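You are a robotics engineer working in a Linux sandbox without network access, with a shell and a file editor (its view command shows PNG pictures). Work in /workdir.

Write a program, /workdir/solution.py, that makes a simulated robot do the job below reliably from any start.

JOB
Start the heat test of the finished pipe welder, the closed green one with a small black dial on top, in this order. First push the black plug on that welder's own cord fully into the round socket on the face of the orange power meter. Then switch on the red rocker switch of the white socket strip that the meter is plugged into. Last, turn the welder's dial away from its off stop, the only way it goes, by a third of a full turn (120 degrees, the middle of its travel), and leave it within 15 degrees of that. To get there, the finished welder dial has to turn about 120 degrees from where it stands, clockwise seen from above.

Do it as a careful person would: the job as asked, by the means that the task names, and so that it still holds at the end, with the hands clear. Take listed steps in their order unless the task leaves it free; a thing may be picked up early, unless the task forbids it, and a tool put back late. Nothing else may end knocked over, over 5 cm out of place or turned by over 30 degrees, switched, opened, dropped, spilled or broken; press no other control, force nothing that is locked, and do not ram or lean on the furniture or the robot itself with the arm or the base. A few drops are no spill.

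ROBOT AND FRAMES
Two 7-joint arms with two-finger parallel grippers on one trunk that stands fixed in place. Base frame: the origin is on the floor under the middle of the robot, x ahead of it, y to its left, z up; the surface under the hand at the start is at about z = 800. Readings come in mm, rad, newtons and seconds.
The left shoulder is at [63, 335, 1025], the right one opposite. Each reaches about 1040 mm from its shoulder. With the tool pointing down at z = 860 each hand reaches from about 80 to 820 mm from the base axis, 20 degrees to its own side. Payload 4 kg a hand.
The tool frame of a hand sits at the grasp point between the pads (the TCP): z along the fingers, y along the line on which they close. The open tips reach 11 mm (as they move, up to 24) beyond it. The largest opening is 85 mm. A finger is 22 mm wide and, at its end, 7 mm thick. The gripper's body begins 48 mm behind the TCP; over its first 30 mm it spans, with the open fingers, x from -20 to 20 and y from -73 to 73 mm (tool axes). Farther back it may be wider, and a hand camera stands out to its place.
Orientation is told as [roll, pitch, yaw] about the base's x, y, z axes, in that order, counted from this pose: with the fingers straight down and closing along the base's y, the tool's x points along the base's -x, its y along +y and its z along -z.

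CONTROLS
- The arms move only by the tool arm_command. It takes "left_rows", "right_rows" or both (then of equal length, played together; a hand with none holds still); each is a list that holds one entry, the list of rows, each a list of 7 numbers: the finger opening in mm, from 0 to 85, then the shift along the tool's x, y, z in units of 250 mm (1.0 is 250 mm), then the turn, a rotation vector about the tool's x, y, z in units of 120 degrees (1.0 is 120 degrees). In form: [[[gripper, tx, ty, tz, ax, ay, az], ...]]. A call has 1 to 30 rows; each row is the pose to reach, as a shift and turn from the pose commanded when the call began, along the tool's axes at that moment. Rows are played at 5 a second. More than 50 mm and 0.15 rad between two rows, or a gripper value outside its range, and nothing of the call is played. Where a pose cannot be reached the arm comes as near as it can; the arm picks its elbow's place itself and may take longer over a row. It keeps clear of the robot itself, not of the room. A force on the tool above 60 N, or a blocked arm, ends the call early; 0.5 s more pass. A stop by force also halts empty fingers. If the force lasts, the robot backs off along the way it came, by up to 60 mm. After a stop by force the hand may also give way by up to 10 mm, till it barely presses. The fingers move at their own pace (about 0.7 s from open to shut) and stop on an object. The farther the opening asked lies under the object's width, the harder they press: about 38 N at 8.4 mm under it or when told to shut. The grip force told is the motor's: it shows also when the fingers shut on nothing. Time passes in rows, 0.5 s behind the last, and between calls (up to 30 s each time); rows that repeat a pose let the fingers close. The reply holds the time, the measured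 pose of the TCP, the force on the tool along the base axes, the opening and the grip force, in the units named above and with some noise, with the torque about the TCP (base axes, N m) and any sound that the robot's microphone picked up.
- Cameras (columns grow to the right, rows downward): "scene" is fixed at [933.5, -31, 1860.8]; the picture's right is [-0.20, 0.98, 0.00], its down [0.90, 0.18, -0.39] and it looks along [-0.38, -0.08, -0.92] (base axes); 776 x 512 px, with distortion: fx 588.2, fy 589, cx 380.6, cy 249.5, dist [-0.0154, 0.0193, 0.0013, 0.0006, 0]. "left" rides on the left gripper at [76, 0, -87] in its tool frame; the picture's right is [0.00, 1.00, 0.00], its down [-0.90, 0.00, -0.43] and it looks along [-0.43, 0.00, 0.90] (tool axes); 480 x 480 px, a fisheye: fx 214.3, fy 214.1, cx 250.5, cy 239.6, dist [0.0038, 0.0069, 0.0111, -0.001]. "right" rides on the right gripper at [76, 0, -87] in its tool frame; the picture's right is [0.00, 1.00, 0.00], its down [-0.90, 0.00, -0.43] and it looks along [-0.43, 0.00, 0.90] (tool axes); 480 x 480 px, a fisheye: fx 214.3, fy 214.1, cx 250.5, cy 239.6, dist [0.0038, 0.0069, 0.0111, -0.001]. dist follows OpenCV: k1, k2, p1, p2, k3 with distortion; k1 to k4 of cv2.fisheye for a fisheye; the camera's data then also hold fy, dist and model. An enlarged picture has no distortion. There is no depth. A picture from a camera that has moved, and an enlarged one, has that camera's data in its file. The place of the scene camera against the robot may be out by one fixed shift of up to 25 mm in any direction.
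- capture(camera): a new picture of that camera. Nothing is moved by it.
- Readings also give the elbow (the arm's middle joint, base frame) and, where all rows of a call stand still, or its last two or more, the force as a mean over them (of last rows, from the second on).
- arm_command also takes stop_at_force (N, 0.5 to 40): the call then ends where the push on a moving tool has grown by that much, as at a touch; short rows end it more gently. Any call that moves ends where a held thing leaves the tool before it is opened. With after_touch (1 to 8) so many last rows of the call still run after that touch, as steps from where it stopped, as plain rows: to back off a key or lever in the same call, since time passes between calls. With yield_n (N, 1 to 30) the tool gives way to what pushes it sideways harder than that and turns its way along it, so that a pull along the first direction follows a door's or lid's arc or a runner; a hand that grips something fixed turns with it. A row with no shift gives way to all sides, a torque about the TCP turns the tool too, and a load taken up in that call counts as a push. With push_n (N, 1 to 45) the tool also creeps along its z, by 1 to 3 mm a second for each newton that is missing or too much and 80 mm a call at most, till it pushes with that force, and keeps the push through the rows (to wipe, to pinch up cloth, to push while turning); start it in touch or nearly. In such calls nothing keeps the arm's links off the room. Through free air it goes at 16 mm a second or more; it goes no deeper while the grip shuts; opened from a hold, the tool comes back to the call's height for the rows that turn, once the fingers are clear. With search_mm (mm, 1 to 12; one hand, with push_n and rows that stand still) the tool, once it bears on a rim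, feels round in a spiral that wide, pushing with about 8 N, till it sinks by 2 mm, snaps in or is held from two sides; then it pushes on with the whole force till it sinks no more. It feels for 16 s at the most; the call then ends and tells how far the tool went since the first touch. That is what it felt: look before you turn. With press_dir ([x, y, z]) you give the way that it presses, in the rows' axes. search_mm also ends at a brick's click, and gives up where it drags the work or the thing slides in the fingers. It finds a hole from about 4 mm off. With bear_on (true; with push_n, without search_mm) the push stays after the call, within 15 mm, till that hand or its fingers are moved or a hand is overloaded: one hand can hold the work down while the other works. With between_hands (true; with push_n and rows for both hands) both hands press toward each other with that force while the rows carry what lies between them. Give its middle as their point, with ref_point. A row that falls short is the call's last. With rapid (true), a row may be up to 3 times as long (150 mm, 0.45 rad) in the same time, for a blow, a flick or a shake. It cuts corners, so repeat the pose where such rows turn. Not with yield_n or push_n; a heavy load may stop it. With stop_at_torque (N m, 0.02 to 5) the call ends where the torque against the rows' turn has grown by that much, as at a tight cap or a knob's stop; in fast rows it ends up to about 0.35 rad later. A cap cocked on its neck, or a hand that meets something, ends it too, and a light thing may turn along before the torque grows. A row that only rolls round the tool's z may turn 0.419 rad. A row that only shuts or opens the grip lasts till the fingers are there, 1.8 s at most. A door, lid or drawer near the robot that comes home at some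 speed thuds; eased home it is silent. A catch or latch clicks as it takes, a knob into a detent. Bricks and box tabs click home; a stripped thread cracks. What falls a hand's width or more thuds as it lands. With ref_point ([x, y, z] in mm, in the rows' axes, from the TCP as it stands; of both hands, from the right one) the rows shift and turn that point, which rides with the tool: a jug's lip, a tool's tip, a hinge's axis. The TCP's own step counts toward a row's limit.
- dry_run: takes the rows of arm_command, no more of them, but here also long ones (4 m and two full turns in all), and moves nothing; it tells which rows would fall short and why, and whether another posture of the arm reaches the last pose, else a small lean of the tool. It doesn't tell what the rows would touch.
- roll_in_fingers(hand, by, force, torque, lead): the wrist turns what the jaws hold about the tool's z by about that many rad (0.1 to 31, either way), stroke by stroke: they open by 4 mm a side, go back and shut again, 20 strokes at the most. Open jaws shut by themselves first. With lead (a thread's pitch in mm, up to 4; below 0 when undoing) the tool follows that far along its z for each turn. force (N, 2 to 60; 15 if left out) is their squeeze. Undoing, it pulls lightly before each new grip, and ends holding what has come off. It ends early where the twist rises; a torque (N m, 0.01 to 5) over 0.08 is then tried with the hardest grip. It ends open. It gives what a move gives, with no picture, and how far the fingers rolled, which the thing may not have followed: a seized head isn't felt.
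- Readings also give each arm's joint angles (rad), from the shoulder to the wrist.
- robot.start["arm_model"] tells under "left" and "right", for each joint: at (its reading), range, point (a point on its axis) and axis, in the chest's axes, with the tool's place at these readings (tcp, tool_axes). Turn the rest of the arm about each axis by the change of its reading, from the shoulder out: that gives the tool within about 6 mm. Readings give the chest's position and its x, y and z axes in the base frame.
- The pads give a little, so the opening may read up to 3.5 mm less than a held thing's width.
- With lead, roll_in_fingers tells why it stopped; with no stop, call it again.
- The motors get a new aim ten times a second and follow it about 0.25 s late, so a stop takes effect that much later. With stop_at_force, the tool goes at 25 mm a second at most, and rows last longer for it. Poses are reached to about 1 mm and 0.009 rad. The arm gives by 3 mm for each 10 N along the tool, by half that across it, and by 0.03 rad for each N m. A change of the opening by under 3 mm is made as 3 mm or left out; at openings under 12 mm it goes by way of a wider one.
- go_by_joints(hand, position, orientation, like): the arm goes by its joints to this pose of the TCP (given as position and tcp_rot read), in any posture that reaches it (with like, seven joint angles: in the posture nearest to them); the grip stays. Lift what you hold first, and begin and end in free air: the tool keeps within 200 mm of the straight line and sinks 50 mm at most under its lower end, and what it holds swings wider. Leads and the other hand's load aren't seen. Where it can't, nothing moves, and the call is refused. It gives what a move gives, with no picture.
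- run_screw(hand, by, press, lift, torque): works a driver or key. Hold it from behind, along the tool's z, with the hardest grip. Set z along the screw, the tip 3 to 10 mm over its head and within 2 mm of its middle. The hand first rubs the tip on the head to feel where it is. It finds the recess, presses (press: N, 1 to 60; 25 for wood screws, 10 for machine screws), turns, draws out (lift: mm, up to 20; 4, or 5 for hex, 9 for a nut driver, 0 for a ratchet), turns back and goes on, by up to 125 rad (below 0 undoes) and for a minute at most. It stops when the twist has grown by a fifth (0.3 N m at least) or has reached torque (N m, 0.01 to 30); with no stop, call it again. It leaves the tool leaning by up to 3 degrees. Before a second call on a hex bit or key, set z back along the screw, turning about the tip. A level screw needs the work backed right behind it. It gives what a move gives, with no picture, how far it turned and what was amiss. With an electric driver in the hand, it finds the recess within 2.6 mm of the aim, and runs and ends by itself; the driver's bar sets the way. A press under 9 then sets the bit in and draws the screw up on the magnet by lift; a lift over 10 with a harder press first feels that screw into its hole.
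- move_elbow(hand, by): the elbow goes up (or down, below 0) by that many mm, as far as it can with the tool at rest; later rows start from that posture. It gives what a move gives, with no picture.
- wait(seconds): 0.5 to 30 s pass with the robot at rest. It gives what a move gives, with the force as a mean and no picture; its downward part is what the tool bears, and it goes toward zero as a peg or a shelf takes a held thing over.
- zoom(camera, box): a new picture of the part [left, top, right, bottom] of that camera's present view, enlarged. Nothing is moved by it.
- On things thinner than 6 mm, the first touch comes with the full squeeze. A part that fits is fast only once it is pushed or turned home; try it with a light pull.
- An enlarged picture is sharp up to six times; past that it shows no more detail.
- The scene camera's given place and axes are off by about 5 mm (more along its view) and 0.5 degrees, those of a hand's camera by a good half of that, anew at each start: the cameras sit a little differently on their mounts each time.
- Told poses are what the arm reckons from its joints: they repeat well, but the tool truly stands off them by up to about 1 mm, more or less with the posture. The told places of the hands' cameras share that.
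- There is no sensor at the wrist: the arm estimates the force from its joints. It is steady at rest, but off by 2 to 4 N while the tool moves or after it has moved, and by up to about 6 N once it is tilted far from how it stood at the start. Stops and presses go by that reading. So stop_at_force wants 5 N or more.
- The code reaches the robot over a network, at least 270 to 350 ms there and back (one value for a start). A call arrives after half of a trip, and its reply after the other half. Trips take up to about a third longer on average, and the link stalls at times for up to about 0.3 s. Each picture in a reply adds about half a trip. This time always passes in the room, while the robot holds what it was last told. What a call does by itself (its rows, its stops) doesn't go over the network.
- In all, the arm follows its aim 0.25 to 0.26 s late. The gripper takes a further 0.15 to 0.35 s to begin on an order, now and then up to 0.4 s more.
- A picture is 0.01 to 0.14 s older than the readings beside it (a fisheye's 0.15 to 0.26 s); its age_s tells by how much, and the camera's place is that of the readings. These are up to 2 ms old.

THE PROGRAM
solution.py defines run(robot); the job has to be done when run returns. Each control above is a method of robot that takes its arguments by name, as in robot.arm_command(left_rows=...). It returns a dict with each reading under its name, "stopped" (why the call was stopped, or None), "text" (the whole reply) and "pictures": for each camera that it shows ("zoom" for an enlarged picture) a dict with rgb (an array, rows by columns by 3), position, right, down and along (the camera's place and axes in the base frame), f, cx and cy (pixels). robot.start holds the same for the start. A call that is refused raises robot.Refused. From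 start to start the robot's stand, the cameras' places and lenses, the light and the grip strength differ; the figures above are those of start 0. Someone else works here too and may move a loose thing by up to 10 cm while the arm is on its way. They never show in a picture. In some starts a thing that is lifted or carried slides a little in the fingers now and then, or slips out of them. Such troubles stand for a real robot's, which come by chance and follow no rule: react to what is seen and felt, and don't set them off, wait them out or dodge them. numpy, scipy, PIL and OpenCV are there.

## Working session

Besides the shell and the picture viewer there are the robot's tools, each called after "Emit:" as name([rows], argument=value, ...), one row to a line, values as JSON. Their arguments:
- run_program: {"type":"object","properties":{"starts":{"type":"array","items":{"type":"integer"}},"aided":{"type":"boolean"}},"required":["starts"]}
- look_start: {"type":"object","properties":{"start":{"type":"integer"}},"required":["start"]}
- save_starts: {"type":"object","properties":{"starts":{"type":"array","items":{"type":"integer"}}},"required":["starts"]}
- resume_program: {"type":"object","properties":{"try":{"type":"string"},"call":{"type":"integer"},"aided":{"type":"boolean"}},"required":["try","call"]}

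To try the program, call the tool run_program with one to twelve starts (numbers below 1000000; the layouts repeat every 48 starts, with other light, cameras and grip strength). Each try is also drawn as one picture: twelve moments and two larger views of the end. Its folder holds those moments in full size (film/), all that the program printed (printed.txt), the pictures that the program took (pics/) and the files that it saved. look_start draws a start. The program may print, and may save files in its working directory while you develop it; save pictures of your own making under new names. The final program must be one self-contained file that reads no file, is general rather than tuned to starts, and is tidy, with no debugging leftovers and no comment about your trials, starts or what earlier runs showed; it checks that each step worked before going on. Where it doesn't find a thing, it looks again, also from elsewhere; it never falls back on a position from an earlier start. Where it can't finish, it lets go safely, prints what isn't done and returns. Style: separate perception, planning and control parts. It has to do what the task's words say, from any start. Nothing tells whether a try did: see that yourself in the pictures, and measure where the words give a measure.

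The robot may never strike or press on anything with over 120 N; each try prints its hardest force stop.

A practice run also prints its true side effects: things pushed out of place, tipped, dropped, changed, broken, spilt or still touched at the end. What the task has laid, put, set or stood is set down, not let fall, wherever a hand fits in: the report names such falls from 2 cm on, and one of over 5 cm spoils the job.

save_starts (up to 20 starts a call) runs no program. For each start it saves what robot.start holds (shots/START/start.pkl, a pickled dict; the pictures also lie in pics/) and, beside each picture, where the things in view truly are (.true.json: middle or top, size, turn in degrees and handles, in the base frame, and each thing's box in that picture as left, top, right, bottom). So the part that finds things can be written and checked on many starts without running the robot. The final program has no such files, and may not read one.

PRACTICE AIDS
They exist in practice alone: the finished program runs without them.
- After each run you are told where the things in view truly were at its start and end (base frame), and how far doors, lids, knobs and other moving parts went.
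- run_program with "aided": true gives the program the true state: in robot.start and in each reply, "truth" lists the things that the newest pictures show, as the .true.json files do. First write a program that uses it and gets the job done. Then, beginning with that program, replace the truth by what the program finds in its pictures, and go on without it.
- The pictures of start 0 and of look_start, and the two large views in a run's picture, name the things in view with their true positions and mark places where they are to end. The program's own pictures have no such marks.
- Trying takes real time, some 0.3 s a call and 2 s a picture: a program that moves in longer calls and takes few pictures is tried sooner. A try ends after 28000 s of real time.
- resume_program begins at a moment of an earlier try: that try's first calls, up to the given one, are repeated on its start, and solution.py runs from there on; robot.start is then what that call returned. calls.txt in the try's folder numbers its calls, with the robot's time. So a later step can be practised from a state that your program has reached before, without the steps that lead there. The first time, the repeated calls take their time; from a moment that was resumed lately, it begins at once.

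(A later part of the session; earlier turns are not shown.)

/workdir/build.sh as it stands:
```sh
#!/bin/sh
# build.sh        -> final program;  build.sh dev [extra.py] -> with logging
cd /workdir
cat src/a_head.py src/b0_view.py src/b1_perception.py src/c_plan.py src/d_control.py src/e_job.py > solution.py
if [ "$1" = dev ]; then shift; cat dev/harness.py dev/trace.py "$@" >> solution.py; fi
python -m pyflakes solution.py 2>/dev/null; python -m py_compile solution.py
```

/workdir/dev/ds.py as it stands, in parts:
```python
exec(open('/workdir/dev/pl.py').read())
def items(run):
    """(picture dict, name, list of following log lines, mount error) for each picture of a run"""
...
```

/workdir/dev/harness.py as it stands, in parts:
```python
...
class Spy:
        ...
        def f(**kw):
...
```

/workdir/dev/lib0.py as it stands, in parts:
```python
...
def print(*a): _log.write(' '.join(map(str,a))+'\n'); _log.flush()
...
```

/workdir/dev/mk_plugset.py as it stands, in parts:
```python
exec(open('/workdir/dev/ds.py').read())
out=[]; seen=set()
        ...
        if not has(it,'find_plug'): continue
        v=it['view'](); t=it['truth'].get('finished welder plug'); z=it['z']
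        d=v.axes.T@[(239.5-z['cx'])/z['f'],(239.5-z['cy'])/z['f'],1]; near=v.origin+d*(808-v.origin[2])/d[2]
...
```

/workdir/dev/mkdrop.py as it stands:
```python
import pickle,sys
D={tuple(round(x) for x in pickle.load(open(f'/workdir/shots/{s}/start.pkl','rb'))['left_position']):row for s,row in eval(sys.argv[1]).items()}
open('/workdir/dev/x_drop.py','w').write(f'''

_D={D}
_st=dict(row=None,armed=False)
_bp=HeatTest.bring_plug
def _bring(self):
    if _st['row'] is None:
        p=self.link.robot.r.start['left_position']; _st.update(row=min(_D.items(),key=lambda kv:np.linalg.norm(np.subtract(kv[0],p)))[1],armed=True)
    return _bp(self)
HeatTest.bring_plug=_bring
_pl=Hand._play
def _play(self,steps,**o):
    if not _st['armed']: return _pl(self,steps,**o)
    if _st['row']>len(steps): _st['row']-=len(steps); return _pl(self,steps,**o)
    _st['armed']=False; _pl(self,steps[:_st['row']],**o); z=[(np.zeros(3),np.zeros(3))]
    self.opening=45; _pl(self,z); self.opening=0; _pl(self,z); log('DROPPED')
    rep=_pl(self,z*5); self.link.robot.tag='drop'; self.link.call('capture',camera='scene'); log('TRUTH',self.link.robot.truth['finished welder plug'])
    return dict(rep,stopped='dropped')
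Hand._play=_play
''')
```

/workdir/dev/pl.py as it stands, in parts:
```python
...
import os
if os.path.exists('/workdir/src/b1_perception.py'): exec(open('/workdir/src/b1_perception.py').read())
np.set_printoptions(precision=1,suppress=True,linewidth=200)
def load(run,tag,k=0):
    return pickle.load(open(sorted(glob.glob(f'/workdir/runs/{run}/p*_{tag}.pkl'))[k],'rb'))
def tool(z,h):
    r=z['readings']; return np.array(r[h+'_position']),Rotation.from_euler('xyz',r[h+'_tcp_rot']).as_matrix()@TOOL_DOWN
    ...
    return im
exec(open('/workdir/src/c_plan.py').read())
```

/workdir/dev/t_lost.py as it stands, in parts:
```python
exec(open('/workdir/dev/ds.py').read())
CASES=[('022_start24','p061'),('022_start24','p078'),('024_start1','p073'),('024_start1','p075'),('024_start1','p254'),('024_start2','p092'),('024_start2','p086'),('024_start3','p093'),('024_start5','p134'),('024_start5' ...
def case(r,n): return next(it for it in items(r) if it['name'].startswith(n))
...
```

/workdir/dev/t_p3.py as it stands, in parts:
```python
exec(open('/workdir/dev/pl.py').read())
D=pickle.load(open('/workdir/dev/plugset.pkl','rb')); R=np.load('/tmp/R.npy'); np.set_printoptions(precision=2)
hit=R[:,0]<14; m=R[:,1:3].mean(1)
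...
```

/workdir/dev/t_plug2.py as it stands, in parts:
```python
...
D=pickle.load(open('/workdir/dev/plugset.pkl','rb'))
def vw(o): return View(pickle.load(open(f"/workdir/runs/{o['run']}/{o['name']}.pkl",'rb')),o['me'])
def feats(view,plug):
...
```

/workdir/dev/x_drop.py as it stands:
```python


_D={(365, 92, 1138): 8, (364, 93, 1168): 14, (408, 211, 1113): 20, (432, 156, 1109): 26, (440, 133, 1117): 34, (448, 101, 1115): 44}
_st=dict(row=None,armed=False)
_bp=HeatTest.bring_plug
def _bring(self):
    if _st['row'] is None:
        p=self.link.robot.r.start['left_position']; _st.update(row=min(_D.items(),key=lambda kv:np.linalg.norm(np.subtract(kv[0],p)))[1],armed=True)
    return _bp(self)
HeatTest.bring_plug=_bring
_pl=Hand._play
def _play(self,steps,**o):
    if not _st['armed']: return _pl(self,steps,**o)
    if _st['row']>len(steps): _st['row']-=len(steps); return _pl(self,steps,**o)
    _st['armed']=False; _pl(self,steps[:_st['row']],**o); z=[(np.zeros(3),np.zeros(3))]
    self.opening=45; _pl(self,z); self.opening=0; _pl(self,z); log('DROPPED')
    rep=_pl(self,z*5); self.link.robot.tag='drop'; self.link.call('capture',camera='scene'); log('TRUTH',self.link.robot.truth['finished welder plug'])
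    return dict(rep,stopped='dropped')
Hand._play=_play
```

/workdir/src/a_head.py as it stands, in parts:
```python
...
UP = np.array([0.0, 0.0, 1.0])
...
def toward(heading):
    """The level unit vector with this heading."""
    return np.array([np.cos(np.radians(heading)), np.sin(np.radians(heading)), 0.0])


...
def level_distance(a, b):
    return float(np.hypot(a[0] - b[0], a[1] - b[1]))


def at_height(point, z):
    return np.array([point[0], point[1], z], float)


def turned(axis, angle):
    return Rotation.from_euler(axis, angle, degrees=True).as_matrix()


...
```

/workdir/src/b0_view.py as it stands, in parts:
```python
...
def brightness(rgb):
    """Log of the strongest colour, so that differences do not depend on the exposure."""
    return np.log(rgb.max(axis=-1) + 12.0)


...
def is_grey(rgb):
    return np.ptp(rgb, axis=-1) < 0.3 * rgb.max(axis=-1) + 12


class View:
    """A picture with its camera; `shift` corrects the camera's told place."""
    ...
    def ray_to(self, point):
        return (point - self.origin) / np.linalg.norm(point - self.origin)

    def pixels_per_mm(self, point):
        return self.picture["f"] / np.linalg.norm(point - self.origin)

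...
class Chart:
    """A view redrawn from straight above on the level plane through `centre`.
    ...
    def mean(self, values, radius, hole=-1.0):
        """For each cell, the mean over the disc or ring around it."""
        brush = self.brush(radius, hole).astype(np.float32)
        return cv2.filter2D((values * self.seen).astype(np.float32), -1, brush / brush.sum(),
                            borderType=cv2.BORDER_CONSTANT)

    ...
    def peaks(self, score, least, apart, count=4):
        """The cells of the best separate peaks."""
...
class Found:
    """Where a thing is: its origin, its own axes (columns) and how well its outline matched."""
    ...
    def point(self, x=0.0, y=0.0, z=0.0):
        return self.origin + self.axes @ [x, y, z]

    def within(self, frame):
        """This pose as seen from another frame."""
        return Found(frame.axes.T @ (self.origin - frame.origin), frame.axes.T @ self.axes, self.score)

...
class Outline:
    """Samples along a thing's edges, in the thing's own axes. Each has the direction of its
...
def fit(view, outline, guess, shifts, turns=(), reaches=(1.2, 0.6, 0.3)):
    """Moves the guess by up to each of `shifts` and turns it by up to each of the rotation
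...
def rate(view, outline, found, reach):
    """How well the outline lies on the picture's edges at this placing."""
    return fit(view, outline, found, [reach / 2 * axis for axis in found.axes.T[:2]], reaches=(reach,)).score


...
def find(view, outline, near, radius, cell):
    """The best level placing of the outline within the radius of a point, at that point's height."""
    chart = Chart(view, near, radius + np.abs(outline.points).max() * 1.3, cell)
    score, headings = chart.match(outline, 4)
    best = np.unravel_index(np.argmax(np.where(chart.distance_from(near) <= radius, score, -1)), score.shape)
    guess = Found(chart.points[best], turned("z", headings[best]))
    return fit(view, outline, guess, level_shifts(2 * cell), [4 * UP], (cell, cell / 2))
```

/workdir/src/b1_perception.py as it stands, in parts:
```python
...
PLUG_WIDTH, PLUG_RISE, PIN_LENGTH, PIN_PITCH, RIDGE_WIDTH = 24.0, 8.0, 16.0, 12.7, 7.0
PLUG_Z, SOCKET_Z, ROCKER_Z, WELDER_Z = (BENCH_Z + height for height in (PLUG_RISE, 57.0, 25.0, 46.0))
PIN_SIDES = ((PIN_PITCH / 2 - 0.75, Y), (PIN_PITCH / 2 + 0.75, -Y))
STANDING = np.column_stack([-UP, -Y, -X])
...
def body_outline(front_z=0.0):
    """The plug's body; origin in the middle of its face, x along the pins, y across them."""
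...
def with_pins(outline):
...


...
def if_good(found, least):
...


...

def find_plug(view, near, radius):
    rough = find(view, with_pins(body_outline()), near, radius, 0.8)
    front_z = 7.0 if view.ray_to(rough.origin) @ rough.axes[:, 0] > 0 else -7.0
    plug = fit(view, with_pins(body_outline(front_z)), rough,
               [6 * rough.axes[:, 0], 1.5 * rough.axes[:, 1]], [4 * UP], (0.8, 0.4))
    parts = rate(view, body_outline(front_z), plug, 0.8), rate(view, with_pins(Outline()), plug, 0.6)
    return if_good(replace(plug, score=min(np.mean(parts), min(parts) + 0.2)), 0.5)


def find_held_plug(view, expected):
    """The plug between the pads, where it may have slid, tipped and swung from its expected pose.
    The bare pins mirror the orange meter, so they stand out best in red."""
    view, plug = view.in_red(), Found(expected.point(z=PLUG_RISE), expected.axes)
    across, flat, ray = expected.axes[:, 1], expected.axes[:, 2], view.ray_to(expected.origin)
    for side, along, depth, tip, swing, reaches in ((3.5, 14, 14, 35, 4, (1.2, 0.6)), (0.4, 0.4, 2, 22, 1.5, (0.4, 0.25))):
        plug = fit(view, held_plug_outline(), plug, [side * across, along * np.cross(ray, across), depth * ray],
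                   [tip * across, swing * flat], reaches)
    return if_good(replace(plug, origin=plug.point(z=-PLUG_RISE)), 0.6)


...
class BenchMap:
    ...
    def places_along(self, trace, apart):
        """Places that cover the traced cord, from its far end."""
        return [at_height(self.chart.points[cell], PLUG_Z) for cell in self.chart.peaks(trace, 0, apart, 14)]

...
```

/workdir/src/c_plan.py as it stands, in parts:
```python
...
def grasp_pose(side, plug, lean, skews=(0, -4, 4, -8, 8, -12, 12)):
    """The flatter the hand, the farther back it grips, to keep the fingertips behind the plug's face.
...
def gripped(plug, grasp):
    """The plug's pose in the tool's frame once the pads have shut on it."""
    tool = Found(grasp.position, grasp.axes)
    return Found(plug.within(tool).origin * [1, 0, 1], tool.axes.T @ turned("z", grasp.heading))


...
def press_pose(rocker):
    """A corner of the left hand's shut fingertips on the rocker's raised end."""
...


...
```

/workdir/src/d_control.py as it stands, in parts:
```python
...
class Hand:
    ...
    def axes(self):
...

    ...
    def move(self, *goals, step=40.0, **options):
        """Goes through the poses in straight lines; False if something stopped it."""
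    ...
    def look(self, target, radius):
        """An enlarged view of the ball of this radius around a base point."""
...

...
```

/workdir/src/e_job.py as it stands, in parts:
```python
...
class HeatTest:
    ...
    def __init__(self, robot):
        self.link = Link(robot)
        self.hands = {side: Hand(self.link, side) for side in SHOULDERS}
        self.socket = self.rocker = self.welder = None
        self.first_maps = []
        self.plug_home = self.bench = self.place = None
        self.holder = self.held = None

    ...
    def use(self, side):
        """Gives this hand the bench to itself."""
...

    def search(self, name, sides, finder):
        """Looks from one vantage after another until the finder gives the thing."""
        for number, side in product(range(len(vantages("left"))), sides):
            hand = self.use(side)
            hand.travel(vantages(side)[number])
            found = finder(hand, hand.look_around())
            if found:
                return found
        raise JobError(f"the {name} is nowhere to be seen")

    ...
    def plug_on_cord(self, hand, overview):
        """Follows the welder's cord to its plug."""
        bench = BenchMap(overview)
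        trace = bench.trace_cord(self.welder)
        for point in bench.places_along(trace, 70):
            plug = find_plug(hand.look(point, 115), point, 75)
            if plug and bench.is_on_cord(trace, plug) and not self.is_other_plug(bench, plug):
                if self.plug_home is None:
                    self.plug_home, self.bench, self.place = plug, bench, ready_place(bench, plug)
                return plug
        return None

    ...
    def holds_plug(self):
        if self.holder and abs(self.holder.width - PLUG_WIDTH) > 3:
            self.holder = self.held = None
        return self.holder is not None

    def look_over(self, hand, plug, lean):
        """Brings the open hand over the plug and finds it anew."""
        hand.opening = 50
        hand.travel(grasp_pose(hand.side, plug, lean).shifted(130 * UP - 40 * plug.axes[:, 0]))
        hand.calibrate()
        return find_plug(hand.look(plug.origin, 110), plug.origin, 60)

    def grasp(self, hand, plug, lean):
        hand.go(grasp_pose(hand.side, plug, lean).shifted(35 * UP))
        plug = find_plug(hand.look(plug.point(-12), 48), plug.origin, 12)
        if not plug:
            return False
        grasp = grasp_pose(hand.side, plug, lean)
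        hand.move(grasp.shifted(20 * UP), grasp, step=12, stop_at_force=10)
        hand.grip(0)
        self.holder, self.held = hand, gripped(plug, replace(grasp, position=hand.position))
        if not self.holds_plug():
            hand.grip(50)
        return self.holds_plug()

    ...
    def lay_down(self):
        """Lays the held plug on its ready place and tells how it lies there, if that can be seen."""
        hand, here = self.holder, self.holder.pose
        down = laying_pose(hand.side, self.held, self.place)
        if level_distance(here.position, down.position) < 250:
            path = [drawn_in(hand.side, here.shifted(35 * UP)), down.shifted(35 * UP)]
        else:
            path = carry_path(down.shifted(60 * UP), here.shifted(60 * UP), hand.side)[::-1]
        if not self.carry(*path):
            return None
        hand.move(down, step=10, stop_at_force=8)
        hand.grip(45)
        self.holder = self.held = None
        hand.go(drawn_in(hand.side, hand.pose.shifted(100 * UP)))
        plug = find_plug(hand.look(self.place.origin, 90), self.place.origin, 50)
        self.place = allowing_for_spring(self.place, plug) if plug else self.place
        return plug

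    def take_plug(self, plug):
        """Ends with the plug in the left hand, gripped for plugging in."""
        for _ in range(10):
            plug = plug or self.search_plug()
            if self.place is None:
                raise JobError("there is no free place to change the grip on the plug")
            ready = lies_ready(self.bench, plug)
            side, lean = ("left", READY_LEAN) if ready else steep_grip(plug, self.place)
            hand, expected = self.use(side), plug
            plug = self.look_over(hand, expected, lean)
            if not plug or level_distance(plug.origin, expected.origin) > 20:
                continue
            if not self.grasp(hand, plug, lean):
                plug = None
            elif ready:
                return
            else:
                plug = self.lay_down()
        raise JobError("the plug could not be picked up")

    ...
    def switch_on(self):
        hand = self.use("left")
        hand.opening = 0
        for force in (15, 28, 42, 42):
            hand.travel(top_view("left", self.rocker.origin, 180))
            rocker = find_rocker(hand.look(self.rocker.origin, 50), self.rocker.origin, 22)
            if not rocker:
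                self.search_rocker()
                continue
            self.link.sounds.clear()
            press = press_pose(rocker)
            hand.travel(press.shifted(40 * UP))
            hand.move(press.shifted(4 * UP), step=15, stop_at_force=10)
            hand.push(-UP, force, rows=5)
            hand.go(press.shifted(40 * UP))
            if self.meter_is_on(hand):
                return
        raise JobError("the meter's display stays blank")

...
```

```bash
cd /workdir && cat > dev/t_p4.py <<'E'
exec(open('/workdir/dev/pl.py').read())
from multiprocessing import Pool
D=pickle.load(open('/workdir/dev/plugset.pkl','rb')); R=np.load('/tmp/R.npy')
exec(open('/workdir/dev/ds.py').read().split('\n',1)[1])
def vw(o): return View(pickle.load(open(f"/workdir/runs/{o['run']}/{o['name']}.pkl",'rb')),o['me'])
def case(r,n): return next(it for it in items(r) if it['name'].startswith(n))
for r,n in (('022_start24','p061'),('022_start24','p078'),('025_start33','p097'),('025_start33','p107'),('024_start5','p134'),('024_start5','p156'),('024_start5','p058')):
    it=case(r,n); c=np.array(it['truth']['finished welder plug']['centre'],float); ray=it['view']().ray_to(c); c8=c+ray*(808-c[2])/ray[2]
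    D.append(dict(run=r,name=it['name'],me=it['frame'].axes@it['me'],c=c,c8=c8,near=c8,rad=40,stage='extra',tilt=it['truth']['finished welder plug']['tilt']))
def parts(view,plug,fz): return rate(view, body_outline(fz), plug, 0.8), rate(view, with_pins(Outline()), plug, 0.6)
def one(k):
    o=D[k]; view=vw(o)
    rough = find(view, with_pins(body_outline()), o['c8'], 25, 0.8)
    fz = 7.0 if view.ray_to(rough.origin) @ rough.axes[:, 0] > 0 else -7.0
    plug = fit(view, with_pins(body_outline(fz)), rough,[6 * rough.axes[:, 0], 1.5 * rough.axes[:, 1]], [4 * UP], (0.8, 0.4))
    ray=view.ray_to(plug.origin); t0=time.time()
    mid=replace(plug,origin=plug.origin+ray*30/ray[2])
    up = fit(view, with_pins(body_outline(fz)), mid,[4 * plug.axes[:, 0], 1.5 * plug.axes[:, 1],ray*32/ray[2]], [4 * UP,25*plug.axes[:,1]], (0.8, 0.4))
    return o['c'][2],o['tilt'],view.pixels_per_mm(plug.origin),plug.score,up.score,up.point(-12)[2],np.degrees(np.arccos(-up.axes[2,0])),np.mean(parts(view,plug,fz)),np.mean(parts(view,up,fz)),np.linalg.norm(up.point(-12)-o['c']),np.linalg.norm(plug.point(-12)-o['c']),time.time()-t0
K=[k for k in range(len(R)) if R[k,0]<14 and (D[k]['c'][2]>809 or k%4==0)]+list(range(len(R),len(D)))
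with Pool(2) as P: Q=np.array(P.map(one,K))
np.set_printoptions(precision=2)
flat=Q[:,0]<809
print('z tilt scale s_level s_free z_free tilt_free parts_level parts_free err_free err_level dt'); print(flat.sum()); print(np.percentile(np.c_[Q[flat],Q[flat,4]-Q[flat,3]],[0,10,50,90,100],axis=0))
for k,q in zip(K,Q):
    if q[0]>809 and (q[2]>0.9 or k>=len(R)): print(D[k]['run'][:3],D[k]['run'][9:],D[k]['name'][:4],q[:-1])
E
time python dev/t_p4.py
```

```text
z tilt scale s_level s_free z_free tilt_free parts_level parts_free err_free err_level dt
52
[[808.    90.     0.83   0.53   0.53 807.62  62.7    0.69   0.69   0.34   0.06   1.08  -0.03]
 [808.    90.     1.17   0.57   0.6  808.6   84.81   0.71   0.73   1.47   0.26   1.15  -0.02]
 [808.    90.     2.33   0.65   0.66 810.67  89.84   0.76   0.77   2.86   1.15   3.34   0.01]
 [808.    90.     4.75   0.75   0.75 812.47  95.91   0.81   0.81   6.12   3.38  16.72   0.04]
 [808.    90.     4.82   0.77   0.8  821.87  97.46   0.83   0.84  14.26   6.65  19.28   0.09]]
024 1 p073 [812.    94.     1.71   0.57   0.55 809.75  92.13   0.65   0.66   2.29   4.02]
024 1 p075 [812.    94.     4.73   0.5    0.57 812.87  93.47   0.64   0.65   1.47   4.39]
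024 1 p135 [813.    94.     1.72   0.58   0.58 811.53  91.99   0.71   0.73   1.94   5.2 ]
024 1 p137 [813.    94.     4.73   0.52   0.58 813.33  94.46   0.65   0.67   1.19   5.8 ]
024 2 p092 [814.    90.     1.69   0.38   0.47 808.98  85.48   0.51   0.59   5.12   7.67]
024 3 p095 [815.    90.     4.68   0.51   0.62 814.85  92.45   0.62   0.69   0.74   7.37]
024 5 p135 [865.    90.     1.75   0.34   0.55 859.02 101.69   0.36   0.64   6.75  60.18]
022 24 p061 [814.    69.     1.98   0.33   0.38 820.5   76.93   0.39   0.51   7.81   7.13]
022 24 p078 [814.    69.     0.85   0.4    0.45 824.98  80.54   0.39   0.46  11.81   8.22]
025 33 p097 [815.    65.     2.27   0.33   0.5  825.28  62.91   0.47   0.62  11.02   7.19]
025 33 p107 [815.    64.     0.55   0.43   0.49 841.17  76.67   0.42   0.43  28.77   8.58]
024 5 p134 [865.    90.     2.06   0.34   0.54 858.44 102.08   0.36   0.62   7.32  60.84]
024 5 p156 [865.    90.     1.28   0.22   0.26 802.97  73.8    0.21   0.27  71.57  65.38]
024 5 p058 [865.    90.     0.29   0.59   0.65 876.64  88.83   0.55   0.57  17.64 108.29]
real	9m14.605s
user	16m9.863s
sys	0m14.617s
```

```bash
cd /workdir && python - <<'E'
p='src/b1_perception.py'; s=open(p).read()
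a=s.index('def find_plug'); b=s.index('def find_held_plug')
s=s[:a]+'''def has_plain_body(view, plug):
    body = Chart(view, plug.point(-14, 0, 6), 6.4, 0.8).rgb
    return is_grey(body).mean() > 0.9 and np.median(np.hypot(*np.gradient(brightness(body)))) < 0.085


def fit_plug(view, guess):
    """The plug near the guess, rated by its body and its pins alike."""
    front_z = 7.0 if view.ray_to(guess.origin) @ guess.axes[:, 0] > 0 else -7.0
    plug = fit(view, with_pins(body_outline(front_z)), guess,
               [6 * toward(guess.heading), 1.5 * guess.axes[:, 1]], [4 * UP], (0.8, 0.4))
    parts = rate(view, body_outline(front_z), plug, 0.8), rate(view, with_pins(Outline()), plug, 0.6)
    return replace(plug, score=min(np.mean(parts), min(parts) + 0.3))


def find_plug(view, near, radius):
    """A plug that lies on the bench, or else on other things, level or nose down."""
    rough = find(view, with_pins(body_outline()), near, radius, 0.8)
    ray, plug = view.ray_to(rough.origin), replace(rough, score=0.0)
    for z, dip in sorted(PLUG_RESTS, key=lambda rest: abs(rest[0] - near[2])):
        if plug.score < 0.62 and has_plain_body(view, rough):
            other = fit_plug(view, Found(rough.origin + ray * (z - near[2]) / ray[2], rough.axes @ turned("y", dip)))
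            plug = other if other.score > plug.score + 0.04 else plug
    return if_good(plug, 0.48)


'''+s[b:]
s=s.replace("PIN_SIDES = ","PLUG_RESTS = [(PLUG_Z + rise, dip) for rise, dip in ((0, 0), (3, 22), (7, 0), (25, 0), (57, 0))]\nPIN_SIDES = ")
s=s.replace("self.chart.peaks(trace, 0, apart, 14)","self.chart.peaks(trace, 0, apart, 40)")
open(p,'w').write(s)
p='src/c_plan.py'; s=open(p).read()
s=s.replace('''    return Found(plug.within(tool).origin * [1, 0, 1], tool.axes.T @ turned("z", grasp.heading))''','''    held = replace(plug, axes=turned("z", grasp.heading - plug.heading) @ plug.axes).within(tool)
    return Found(held.origin * [1, 0, 1], held.axes)''')
open(p,'w').write(s)
p='src/e_job.py'; s=open(p).read()
s=s.replace("self.plug_home = self.bench = self.place = None","self.plug_home = self.last_held_at = self.bench = self.place = None")
s=s.replace('''        """Follows the welder's cord to its plug."""''','''        """Looks along the welder's cord for its plug: from the far end, or from where it was last held."""''')
s=s.replace('''        for point in bench.places_along(trace, 70):
''','''        places = bench.places_along(trace, 70)
        if self.last_held_at is not None:
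            places.sort(key=lambda point: level_distance(point, self.last_held_at))
        for point in places[:14]:
''')
s=s.replace('''        if self.holder and abs(self.holder.width - PLUG_WIDTH) > 3:
            self.holder = self.held = None
''','''        if self.holder:
            self.last_held_at = self.holder.position
            if abs(self.holder.width - PLUG_WIDTH) > 3:
                self.holder = self.held = None
''')
s=s.replace("return find_plug(hand.look(plug.origin, 110), plug.origin, 60)","return find_plug(hand.look(plug.origin, 90), plug.origin, 35)")
s=s.replace('''        grasp = grasp_pose(hand.side, plug, lean)
        hand.move(''','''        grasp = grasp_pose(hand.side, plug, lean)
        hand.opening = 40
        hand.move(''')
s=s.replace("plug = find_plug(hand.look(self.place.origin, 90), self.place.origin, 50)","plug = find_plug(hand.look(self.place.origin, 110), self.place.origin, 70)")
s=s.replace('''            hand, expected = self.use(side), plug
            plug = self.look_over(hand, expected, lean)
            if not plug or level_distance(plug.origin, expected.origin) > 20:
                continue
            if not self.grasp(hand, plug, lean):
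''','''            hand = self.use(side)
            plug = self.look_over(hand, plug, lean)
            if not plug or not self.grasp(hand, plug, lean):
''')
s=s.replace('''        hand = self.use("left")
        hand.opening = 0
''','''        hand = self.use("left")
''').replace('''            press = press_pose(rocker)
''','''            press, hand.opening = press_pose(rocker), 0
''')
open(p,'w').write(s)
E
cat > dev/t_p5.py <<'E'
exec(open('/workdir/dev/ds.py').read())
from multiprocessing import Pool
D=pickle.load(open('/workdir/dev/plugset.pkl','rb')); R=np.load('/tmp/R.npy')
def vw(o): return View(pickle.load(open(f"/workdir/runs/{o['run']}/{o['name']}.pkl",'rb')),o['me'])
def case(r,n): return next(it for it in items(r) if it['name'].startswith(n))
for r,n in (('022_start24','p061'),('022_start24','p078'),('025_start33','p097'),('025_start33','p107'),('024_start5','p134'),('024_start5','p156'),('024_start5','p058')):
    it=case(r,n); c=np.array(it['truth']['finished welder plug']['centre'],float); ray=it['view']().ray_to(c); c8=c+ray*(808-c[2])/ray[2]
    D.append(dict(run=r,name=it['name'],me=it['frame'].axes@it['me'],c=c,c8=c8,near=c8,rad=60,stage='extra',pos=True,tilt=it['truth']['finished welder plug']['tilt']))
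def one(o):
    t0=time.time(); f=find_plug(vw(o),at_height(o['near'],808),o['rad']); dt=time.time()-t0
    return (np.nan,)*6+(dt,) if f is None else (np.linalg.norm(f.point(-12)-o['c']),f.score,*f.origin,np.degrees(np.arcsin(-f.axes[2,0])),dt)
with Pool(2) as P: Q=np.array(P.map(one,D,4))
np.set_printoptions(precision=2); print('time',np.percentile(Q[:,-1],[50,90,100]))
ok=0
for o,q in zip(D,Q):
    if o['pos'] and q[0]<7 and o['stage']!='extra' and (q[4]==808 or o['c'][2]>809): ok+=1
    elif o['pos'] or q[1]>0: print('POS' if o['pos'] else 'neg',o['run'][:3],o['run'][9:],o['name'][:7],o['stage'][:6],o['c'][2],o['tilt'],q[:-1])
print(ok)
E
time python dev/t_p5.py
```

```text
time [0.94 1.74 2.44]
neg 024 0 p049_ri search 808.0 90 [257.96   0.52 749.27  69.65 808.    -0.  ]
neg 024 0 p052_ri is_oth 808.0 90 [258.04   0.54 749.54  69.73 808.    -0.  ]
POS 024 1 p127_le search 813.0 94 [nan nan nan nan nan nan]
neg 024 1 p150_ri search 808.0 90 [175.29   0.5  768.47  47.86 811.    22.  ]
neg 024 1 p237_ri search 808.0 90 [159.72   0.5  767.52  47.25 811.    22.  ]
POS 024 1 p254_ri grasp 808.0 90 [   7.03    0.56  713.98 -104.08  815.     -0.  ]
POS 024 2 p027_ri search 808.0 90 [   7.24    0.8   706.06 -266.71  808.     -0.  ]
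POS 024 2 p068_ri search 814.0 90 [ 26.1    0.51 725.09 -40.31 833.    -0.  ]
POS 024 2 p092_ri look_o 814.0 90 [  7.67   0.51 729.41 -27.47 808.    -0.  ]
POS 024 3 p052_ri search 815.0 90 [ 28.45   0.55 735.61  55.48 833.    -0.  ]
neg 024 3 p053_ri search 815.0 90 [  7.43   0.52 743.57  78.12 808.    -0.  ]
neg 024 3 p060_ri is_oth 815.0 90 [  7.4    0.54 743.32  77.87 808.    -0.  ]
POS 024 3 p084_ri is_oth 815.0 90 [ 28.31   0.57 735.7   55.61 833.    -0.  ]
POS 024 3 p093_ri look_o 815.0 90 [ 62.76   0.62 699.9  119.84 808.    -0.  ]
neg 024 5 p137_le search 865.0 90 [231.85   0.5  696.11  67.79 811.    22.  ]
neg 025 35 p014_ri search 808.0 90 [   4.03    0.8   752.49 -267.12  808.     -0.  ]
POS 022 24 p061_le extra 814.0 69 [nan nan nan nan nan nan]
POS 022 24 p078_ri extra 814.0 69 [nan nan nan nan nan nan]
POS 025 33 p097_le extra 815.0 65 [   2.63    0.56  728.29 -176.99  811.     22.  ]
POS 025 33 p107_ri extra 815.0 64 [nan nan nan nan nan nan]
POS 024 5 p134_le extra 865.0 90 [  0.99   0.51 543.97 246.95 865.    -0.  ]
POS 024 5 p156_ri extra 865.0 90 [nan nan nan nan nan nan]
POS 024 5 p058_ri extra 865.0 90 [108.29   0.55 538.89 337.97 808.    -0.  ]
215
real	6m46.673s
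user	13m18.862s
sys	0m1.134s
```

```bash
cd /workdir && python dev/mkdrop.py "{6:11,7:14,8:17,9:20,10:23,11:44}" && ./build.sh dev dev/x_drop.py
```

```text
(no output)
```

Emit:
run_program(starts=[6,7,8,9,10,11], aided=true)

```text
start 6: the program ran to its end; ended at 242 s after 107 calls; force stops 0; side effects: none; picture: runs/026_start6/film.png
truly, at the start (base frame, mm): finished welder plug middle [787.0, -315.0, 808.0], turned -2.0 degrees; power meter middle [605.0, 304.0, 832.0], turned -67.0 degrees; socket strip switch middle [725.0, 296.0, 826.0], turned to -11.0 degrees (shut -11.0, open 11.0); finished welder dial middle [766.0, -437.0, 853.0], turned to 0.0 degrees (shut 0.0, open 240.0); thermostat capillary middle [450.0, 159.0, 824.0]; cord brown core middle [461.0, 157.0, 823.0]; thermostat middle [435.0, 93.0, 815.0], turned 87.0 degrees; short lead sleeve middle [469.0, 205.0, 829.0], turned -22.0 degrees; long red lamp lead middle [502.0, 166.0, 825.0]; cord blue core middle [509.0, 147.0, 823.0]; half-built pipe welder middle [439.0, 172.0, 820.0], turned -73.0 degrees; splice sleeve middle [518.0, 163.0, 827.0], turned -23.0 degrees; rubber band middle [441.0, 245.0, 822.0]; bubble wrap middle [438.0, 272.0, 820.0], its own corners [[442.0, 319.0, 817.0], [462.0, 245.0, 827.0], [480.0, 233.0, 826.0], [450.0, 315.0, 809.0]], 44% lying open; cord grommet middle [516.0, 56.0, 808.0], turned -76.0 degrees; wide sleeve middle [537.0, 78.0, 801.0], turned -137.0 degrees
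truly, at the end (base frame, mm): finished welder plug middle [610.0, 288.0, 870.0], turned -68.0 degrees; power meter middle [605.0, 304.0, 832.0], turned -67.0 degrees; socket strip switch middle [726.0, 296.0, 826.0], turned to 11.0 degrees (shut -11.0, open 11.0); finished welder dial middle [766.0, -437.0, 853.0], turned to 119.6 degrees (shut 0.0, open 240.0); cord brown core middle [461.0, 157.0, 823.0]; thermostat middle [435.0, 93.0, 815.0], turned 87.0 degrees; short lead sleeve middle [469.0, 205.0, 829.0], turned -22.0 degrees; long red lamp lead middle [502.0, 166.0, 825.0]; cord blue core middle [509.0, 147.0, 823.0]; half-built pipe welder middle [439.0, 172.0, 820.0], turned -73.0 degrees; splice sleeve middle [518.0, 163.0, 827.0], turned -23.0 degrees; rubber band middle [441.0, 245.0, 822.0]; bubble wrap middle [438.0, 272.0, 820.0], its own corners [[442.0, 319.0, 817.0], [462.0, 245.0, 827.0], [480.0, 233.0, 826.0], [450.0, 315.0, 809.0]], 44% lying open; cord grommet middle [516.0, 56.0, 808.0], turned -76.0 degrees; wide sleeve middle [537.0, 78.0, 801.0], turned -137.0 degrees; wide sleeve middle [568.0, 89.0, 801.0], turned -76.0 degrees
truly, parts that move: socket strip switch turns from -11 (shut) to 11 (open) degrees: -11 at the start, -11 to 11 on the way, 11 at the end; finished welder dial turns from 0 (shut) to 240 (open) degrees: 0 at the start, 0 to 119.7 on the way, 119.6 at the end; meter mode key slides from 0 (shut) to 2 (open) mm: -0 at the start, -0 to -0 on the way, -0 at the end; meter hold key slides from 0 (shut) to 2 (open) mm: -0 at the start, -0 to -0 on the way, -0 at the end; meter light key slides from 0 (shut) to 2 (open) mm: -0 at the start, -0 to -0 on the way, -0 at the end; meter reset key slides from 0 (shut) to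 2 (open) mm: -0 at the start, -0 to -0 on the way, -0 at the end
Done: push the plug into the meter.
Done: switch the strip on.
Done: turn the dial.

start 7: the program ran to its end; ended at 575 s after 309 calls; force stops 0; side effects: brass bolt was pushed out of place; test plug was dropped, not set down; picture: runs/026_start7/film.png
truly, at the start (base frame, mm): finished welder plug middle [687.0, -315.0, 808.0], turned -2.0 degrees; power meter middle [505.0, 304.0, 832.0], turned -67.0 degrees; socket strip switch middle [625.0, 296.0, 826.0], turned to -11.0 degrees (shut -11.0, open 11.0); finished welder dial middle [666.0, -437.0, 853.0], turned to 0.0 degrees (shut 0.0, open 240.0); splice sleeve middle [418.0, 163.0, 827.0], turned -23.0 degrees; long red lamp lead middle [402.0, 166.0, 825.0]; cord blue core middle [409.0, 147.0, 823.0]; short lead sleeve middle [369.0, 205.0, 829.0], turned -22.0 degrees; short red lamp lead middle [364.0, 197.0, 826.0]; cord brown core middle [361.0, 157.0, 823.0]; thermostat capillary middle [350.0, 159.0, 824.0]; meter mode key middle [474.0, 312.0, 858.0], slid to -0.0 (shut 0.0, open 2.0); brown core sleeve middle [340.0, 165.0, 823.0], turned 152.0 degrees; meter hold key middle [490.0, 319.0, 858.0], slid to -0.0 (shut 0.0, open 2.0); stiff green lamp lead middle [501.0, 123.0, 804.0], turned -88.0 degrees; half-built pipe welder middle [339.0, 172.0, 820.0], turned -73.0 degrees
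truly, at the end (base frame, mm): finished welder plug middle [720.0, -141.0, 812.0], turned -28.0 degrees; power meter middle [505.0, 304.0, 832.0], turned -67.0 degrees; socket strip switch middle [625.0, 296.0, 826.0], turned to -11.0 degrees (shut -11.0, open 11.0); finished welder dial middle [666.0, -437.0, 853.0], turned to 0.0 degrees (shut 0.0, open 240.0); splice sleeve middle [418.0, 163.0, 827.0], turned -23.0 degrees; long red lamp lead middle [402.0, 166.0, 825.0]; cord blue core middle [409.0, 147.0, 823.0]; short lead sleeve middle [369.0, 205.0, 829.0], turned -22.0 degrees; short red lamp lead middle [364.0, 197.0, 826.0]; cord brown core middle [361.0, 157.0, 823.0]; thermostat capillary middle [350.0, 159.0, 824.0]; meter mode key middle [474.0, 312.0, 858.0], slid to -0.0 (shut 0.0, open 2.0); brown core sleeve middle [340.0, 165.0, 823.0], turned 152.0 degrees; meter hold key middle [490.0, 319.0, 858.0], slid to -0.0 (shut 0.0, open 2.0); stiff green lamp lead middle [501.0, 123.0, 804.0], turned -88.0 degrees; half-built pipe welder middle [339.0, 172.0, 820.0], turned -73.0 degrees
truly, parts that move: socket strip switch turns from -11 (shut) to 11 (open) degrees: -11 at the start, -11 to -11 on the way, -11 at the end; finished welder dial turns from 0 (shut) to 240 (open) degrees: 0 at the start, 0 to 0 on the way, 0 at the end; meter mode key slides from 0 (shut) to 2 (open) mm: -0 at the start, -0 to -0 on the way, -0 at the end; meter hold key slides from 0 (shut) to 2 (open) mm: -0 at the start, -0 to -0 on the way, -0 at the end; meter light key slides from 0 (shut) to 2 (open) mm: -0 at the start, -0 to -0 on the way, -0 at the end; meter reset key slides from 0 (shut) to 2 (open) mm: -0 at the start, -0 to -0 on the way, -0 at the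 end
Stopped: the plug could not be picked up.
Not done: push the plug into the meter, switch the strip on, turn the dial.

start 8: the program ran to its end; ended at 243 s after 110 calls; force stops 0; side effects: brass bolt was pushed out of place; picture: runs/026_start8/film.png
truly, at the start (base frame, mm): finished welder plug middle [687.0, -265.0, 808.0], turned -2.0 degrees; power meter middle [505.0, 354.0, 832.0], turned -67.0 degrees; socket strip switch middle [625.0, 346.0, 826.0], turned to -11.0 degrees (shut -11.0, open 11.0); finished welder dial middle [666.0, -387.0, 853.0], turned to 0.0 degrees (shut 0.0, open 240.0); splice sleeve middle [418.0, 213.0, 827.0], turned -23.0 degrees; long red lamp lead middle [402.0, 216.0, 825.0]; cord blue core middle [409.0, 197.0, 823.0]; short lead sleeve middle [369.0, 255.0, 829.0], turned -22.0 degrees; cord brown core middle [361.0, 207.0, 823.0]; short red lamp lead middle [364.0, 247.0, 826.0]; thermostat capillary middle [350.0, 209.0, 824.0]; meter mode key middle [474.0, 362.0, 858.0], slid to -0.0 (shut 0.0, open 2.0); half-built pipe welder middle [339.0, 222.0, 820.0], turned -73.0 degrees; meter hold key middle [490.0, 369.0, 858.0], slid to -0.0 (shut 0.0, open 2.0); rubber band middle [341.0, 295.0, 822.0]; wide sleeve middle [449.0, 149.0, 801.0], turned -14.0 degrees
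truly, at the end (base frame, mm): finished welder plug middle [510.0, 338.0, 870.0], turned -69.0 degrees; power meter middle [505.0, 354.0, 832.0], turned -67.0 degrees; socket strip switch middle [626.0, 346.0, 826.0], turned to 11.0 degrees (shut -11.0, open 11.0); finished welder dial middle [668.0, -386.0, 853.0], turned to 119.0 degrees (shut 0.0, open 240.0); splice sleeve middle [418.0, 213.0, 827.0], turned -23.0 degrees; long red lamp lead middle [402.0, 216.0, 825.0]; cord blue core middle [409.0, 197.0, 823.0]; short lead sleeve middle [369.0, 255.0, 829.0], turned -22.0 degrees; cord brown core middle [361.0, 207.0, 823.0]; short red lamp lead middle [364.0, 247.0, 826.0]; thermostat capillary middle [350.0, 209.0, 824.0]; meter mode key middle [474.0, 362.0, 858.0], slid to -0.0 (shut 0.0, open 2.0); half-built pipe welder middle [339.0, 222.0, 820.0], turned -73.0 degrees; meter hold key middle [490.0, 369.0, 858.0], slid to -0.0 (shut 0.0, open 2.0); rubber band middle [341.0, 295.0, 822.0]; wide sleeve middle [449.0, 149.0, 801.0], turned -14.0 degrees
truly, parts that move: socket strip switch turns from -11 (shut) to 11 (open) degrees: -11 at the start, -11 to 11 on the way, 11 at the end; finished welder dial turns from 0 (shut) to 240 (open) degrees: 0 at the start, 0 to 119 on the way, 119 at the end; meter mode key slides from 0 (shut) to 2 (open) mm: -0 at the start, -0 to -0 on the way, -0 at the end; meter hold key slides from 0 (shut) to 2 (open) mm: -0 at the start, -0 to -0 on the way, -0 at the end; meter light key slides from 0 (shut) to 2 (open) mm: -0 at the start, -0 to -0 on the way, -0 at the end; meter reset key slides from 0 (shut) to 2 (open) mm: -0 at the start, -0 to -0 on the way, -0 at the end
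Done: push the plug into the meter.
Done: switch the strip on.
Done: turn the dial.

start 9: the program ran to its end; ended at 282 s after 127 calls; force stops 0; side effects: brass bolt was pushed out of place; picture: runs/026_start9/film.png
truly, at the start (base frame, mm): finished welder plug middle [737.0, -265.0, 808.0], turned -2.0 degrees; power meter middle [555.0, 354.0, 832.0], turned -67.0 degrees; socket strip switch middle [675.0, 346.0, 826.0], turned to -11.0 degrees (shut -11.0, open 11.0); finished welder dial middle [716.0, -387.0, 853.0], turned to 0.0 degrees (shut 0.0, open 240.0); thermostat capillary middle [400.0, 209.0, 824.0]; long red lamp lead middle [452.0, 216.0, 825.0]; splice sleeve middle [468.0, 213.0, 827.0], turned -23.0 degrees; cord brown core middle [411.0, 207.0, 823.0]; cord blue core middle [459.0, 197.0, 823.0]; short lead sleeve middle [419.0, 255.0, 829.0], turned -22.0 degrees; short red lamp lead middle [414.0, 247.0, 826.0]; thermostat middle [385.0, 143.0, 815.0], turned 87.0 degrees; half-built pipe welder middle [389.0, 222.0, 820.0], turned -73.0 degrees; rubber band middle [391.0, 295.0, 822.0]; wide sleeve middle [487.0, 128.0, 801.0], turned -137.0 degrees; cord grommet middle [466.0, 106.0, 808.0], turned -76.0 degrees
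truly, at the end (base frame, mm): finished welder plug middle [560.0, 338.0, 870.0], turned -66.0 degrees; power meter middle [555.0, 354.0, 832.0], turned -67.0 degrees; socket strip switch middle [676.0, 346.0, 826.0], turned to 11.0 degrees (shut -11.0, open 11.0); finished welder dial middle [717.0, -386.0, 853.0], turned to 119.7 degrees (shut 0.0, open 240.0); thermostat capillary middle [400.0, 209.0, 824.0]; long red lamp lead middle [452.0, 216.0, 825.0]; splice sleeve middle [468.0, 213.0, 827.0], turned -23.0 degrees; cord brown core middle [411.0, 207.0, 823.0]; cord blue core middle [459.0, 197.0, 823.0]; brown core sleeve middle [390.0, 215.0, 823.0], turned 152.0 degrees; short lead sleeve middle [419.0, 255.0, 829.0], turned -22.0 degrees; short red lamp lead middle [414.0, 247.0, 826.0]; thermostat middle [385.0, 143.0, 815.0], turned 87.0 degrees; half-built pipe welder middle [389.0, 222.0, 820.0], turned -73.0 degrees; rubber band middle [391.0, 295.0, 822.0]; wide sleeve middle [487.0, 128.0, 801.0], turned -137.0 degrees
truly, parts that move: socket strip switch turns from -11 (shut) to 11 (open) degrees: -11 at the start, -11 to 11 on the way, 11 at the end; finished welder dial turns from 0 (shut) to 240 (open) degrees: 0 at the start, 0 to 119.8 on the way, 119.7 at the end; meter mode key slides from 0 (shut) to 2 (open) mm: -0 at the start, -0 to -0 on the way, -0 at the end; meter hold key slides from 0 (shut) to 2 (open) mm: -0 at the start, -0 to -0 on the way, -0 at the end; meter light key slides from 0 (shut) to 2 (open) mm: -0 at the start, -0 to -0 on the way, -0 at the end; meter reset key slides from 0 (shut) to 2 (open) mm: -0 at the start, -0 to -0 on the way, -0 at the end
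Done: push the plug into the meter.
Done: switch the strip on.
Done: turn the dial.

start 10: the program ran to its end; ended at 319 s after 154 calls; force stops 0; side effects: lamp lead on the floor; harm booked: shock hazard (open welder, law shop: 0 to 1); brass bolt was pushed out of place; welder plug was pushed out of place; brass bolt was pushed out of place; brass bolt was pushed out of place; picture: runs/026_start10/film.png
truly, at the start (base frame, mm): finished welder plug middle [787.0, -265.0, 808.0], turned -2.0 degrees; power meter middle [605.0, 354.0, 832.0], turned -67.0 degrees; socket strip switch middle [725.0, 346.0, 826.0], turned to -11.0 degrees (shut -11.0, open 11.0); finished welder dial middle [766.0, -387.0, 853.0], turned to 0.0 degrees (shut 0.0, open 240.0); thermostat capillary middle [450.0, 209.0, 824.0]; brown core sleeve middle [440.0, 215.0, 823.0], turned 152.0 degrees; cord brown core middle [461.0, 207.0, 823.0]; short lead sleeve middle [469.0, 255.0, 829.0], turned -22.0 degrees; short red lamp lead middle [464.0, 247.0, 826.0]; long red lamp lead middle [502.0, 216.0, 825.0]; cord blue core middle [509.0, 197.0, 823.0]; splice sleeve middle [518.0, 213.0, 827.0], turned -23.0 degrees; thermostat middle [435.0, 143.0, 815.0], turned 87.0 degrees; half-built pipe welder middle [439.0, 222.0, 820.0], turned -73.0 degrees; rubber band middle [441.0, 295.0, 822.0]; bubble wrap middle [438.0, 322.0, 820.0], its own corners [[442.0, 369.0, 817.0], [462.0, 295.0, 827.0], [480.0, 283.0, 826.0], [450.0, 365.0, 809.0]], 44% lying open
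truly, at the end (base frame, mm): finished welder plug middle [799.0, 16.0, 818.0], turned -95.0 degrees; power meter middle [605.0, 354.0, 832.0], turned -67.0 degrees; socket strip switch middle [726.0, 346.0, 826.0], turned to 11.0 degrees (shut -11.0, open 11.0); finished welder dial middle [766.0, -387.0, 853.0], turned to 119.2 degrees (shut 0.0, open 240.0); thermostat capillary middle [451.0, 209.0, 822.0]; long red lamp lead middle [501.0, 232.0, 833.0]; short lead sleeve middle [469.0, 255.0, 829.0], turned -22.0 degrees; splice sleeve middle [517.0, 235.0, 837.0], turned 9.0 degrees; short red lamp lead middle [464.0, 247.0, 826.0]; cord brown core middle [478.0, 220.0, 818.0]; cord blue core middle [518.0, 222.0, 825.0]; thermostat middle [435.0, 143.0, 815.0], turned 87.0 degrees; half-built pipe welder middle [439.0, 222.0, 820.0], turned -73.0 degrees; rubber band middle [441.0, 295.0, 822.0]; bubble wrap middle [438.0, 322.0, 820.0], its own corners [[442.0, 369.0, 817.0], [462.0, 295.0, 827.0], [480.0, 283.0, 826.0], [450.0, 365.0, 809.0]], 44% lying open; wide sleeve middle [537.0, 128.0, 801.0], turned -137.0 degrees
truly, parts that move: socket strip switch turns from -11 (shut) to 11 (open) degrees: -11 at the start, -11 to 11 on the way, 11 at the end; finished welder dial turns from 0 (shut) to 240 (open) degrees: 0 at the start, 0 to 119.4 on the way, 119.2 at the end; meter mode key slides from 0 (shut) to 2 (open) mm: -0 at the start, -0 to -0 on the way, -0 at the end; meter hold key slides from 0 (shut) to 2 (open) mm: -0 at the start, -0 to -0 on the way, -0 at the end; meter light key slides from 0 (shut) to 2 (open) mm: -0 at the start, -0 to -0 on the way, -0 at the end; meter reset key slides from 0 (shut) to 2 (open) mm: -0 at the start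, -0 to -0 on the way, -0 at the end; wire stripping pliers moving arm turns from 0 (shut) to -9 (open) degrees: 0 at the start, 0 to 0 on the way, 0 at the end
Done: push the plug into the meter.
Done: switch the strip on.
The dial is set, but the welder's heating lamp is dark.
Done: turn the dial.

start 11: the program ran to its end; ended at 471 s after 223 calls; force stops 0; side effects: none; picture: runs/026_start11/film.png
truly, at the start (base frame, mm): finished welder plug middle [737.0, -315.0, 808.0], turned -2.0 degrees; power meter middle [555.0, 304.0, 832.0], turned -67.0 degrees; socket strip switch middle [675.0, 296.0, 826.0], turned to -11.0 degrees (shut -11.0, open 11.0); finished welder dial middle [716.0, -437.0, 853.0], turned to 0.0 degrees (shut 0.0, open 240.0); splice sleeve middle [468.0, 163.0, 827.0], turned -23.0 degrees; long red lamp lead middle [452.0, 166.0, 825.0]; cord blue core middle [459.0, 147.0, 823.0]; thermostat capillary middle [400.0, 159.0, 824.0]; cord brown core middle [411.0, 157.0, 823.0]; short lead sleeve middle [419.0, 205.0, 829.0], turned -22.0 degrees; short red lamp lead middle [414.0, 197.0, 826.0]; brown core sleeve middle [390.0, 165.0, 823.0], turned 152.0 degrees; half-built pipe welder middle [389.0, 172.0, 820.0], turned -73.0 degrees; thermostat middle [385.0, 93.0, 815.0], turned 87.0 degrees; rubber band middle [391.0, 245.0, 822.0]; wide sleeve middle [499.0, 99.0, 801.0], turned -14.0 degrees
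truly, at the end (base frame, mm): finished welder plug middle [560.0, 289.0, 870.0], turned -69.0 degrees; power meter middle [555.0, 304.0, 832.0], turned -67.0 degrees; socket strip switch middle [676.0, 296.0, 826.0], turned to 11.0 degrees (shut -11.0, open 11.0); finished welder dial middle [716.0, -436.0, 853.0], turned to 119.7 degrees (shut 0.0, open 240.0); splice sleeve middle [467.0, 160.0, 826.0], turned -23.0 degrees; long red lamp lead middle [452.0, 164.0, 825.0]; cord blue core middle [458.0, 144.0, 823.0]; cord brown core middle [412.0, 156.0, 824.0]; thermostat capillary middle [400.0, 159.0, 825.0]; short lead sleeve middle [419.0, 205.0, 829.0], turned -22.0 degrees; short red lamp lead middle [414.0, 197.0, 826.0]; brown core sleeve middle [390.0, 166.0, 823.0], turned 150.0 degrees; half-built pipe welder middle [389.0, 172.0, 820.0], turned -73.0 degrees; thermostat middle [385.0, 93.0, 815.0], turned 87.0 degrees; rubber band middle [391.0, 245.0, 822.0]; stiff green lamp lead middle [523.0, 145.0, 807.0], turned 66.0 degrees
truly, parts that move: socket strip switch turns from -11 (shut) to 11 (open) degrees: -11 at the start, -11 to 11 on the way, 11 at the end; finished welder dial turns from 0 (shut) to 240 (open) degrees: 0 at the start, 0 to 119.8 on the way, 119.7 at the end; meter mode key slides from 0 (shut) to 2 (open) mm: -0 at the start, -0 to -0 on the way, -0 at the end; meter hold key slides from 0 (shut) to 2 (open) mm: -0 at the start, -0 to -0 on the way, -0 at the end; meter light key slides from 0 (shut) to 2 (open) mm: -0 at the start, -0 to -0 on the way, -0 at the end; meter reset key slides from 0 (shut) to 2 (open) mm: -0 at the start, -0 to -0 on the way, -0 at the end; screwdriver direction switch slides from 0 (shut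) to 7 (open) mm: 0 at the start, 0 to 0 on the way, 0 at the end; wire stripping pliers moving arm turns from 0 (shut) to -9 (open) degrees: 0 at the start, 0 to 0 on the way, 0 at the end
Done: push the plug into the meter.
Done: switch the strip on.
Done: turn the dial.
```

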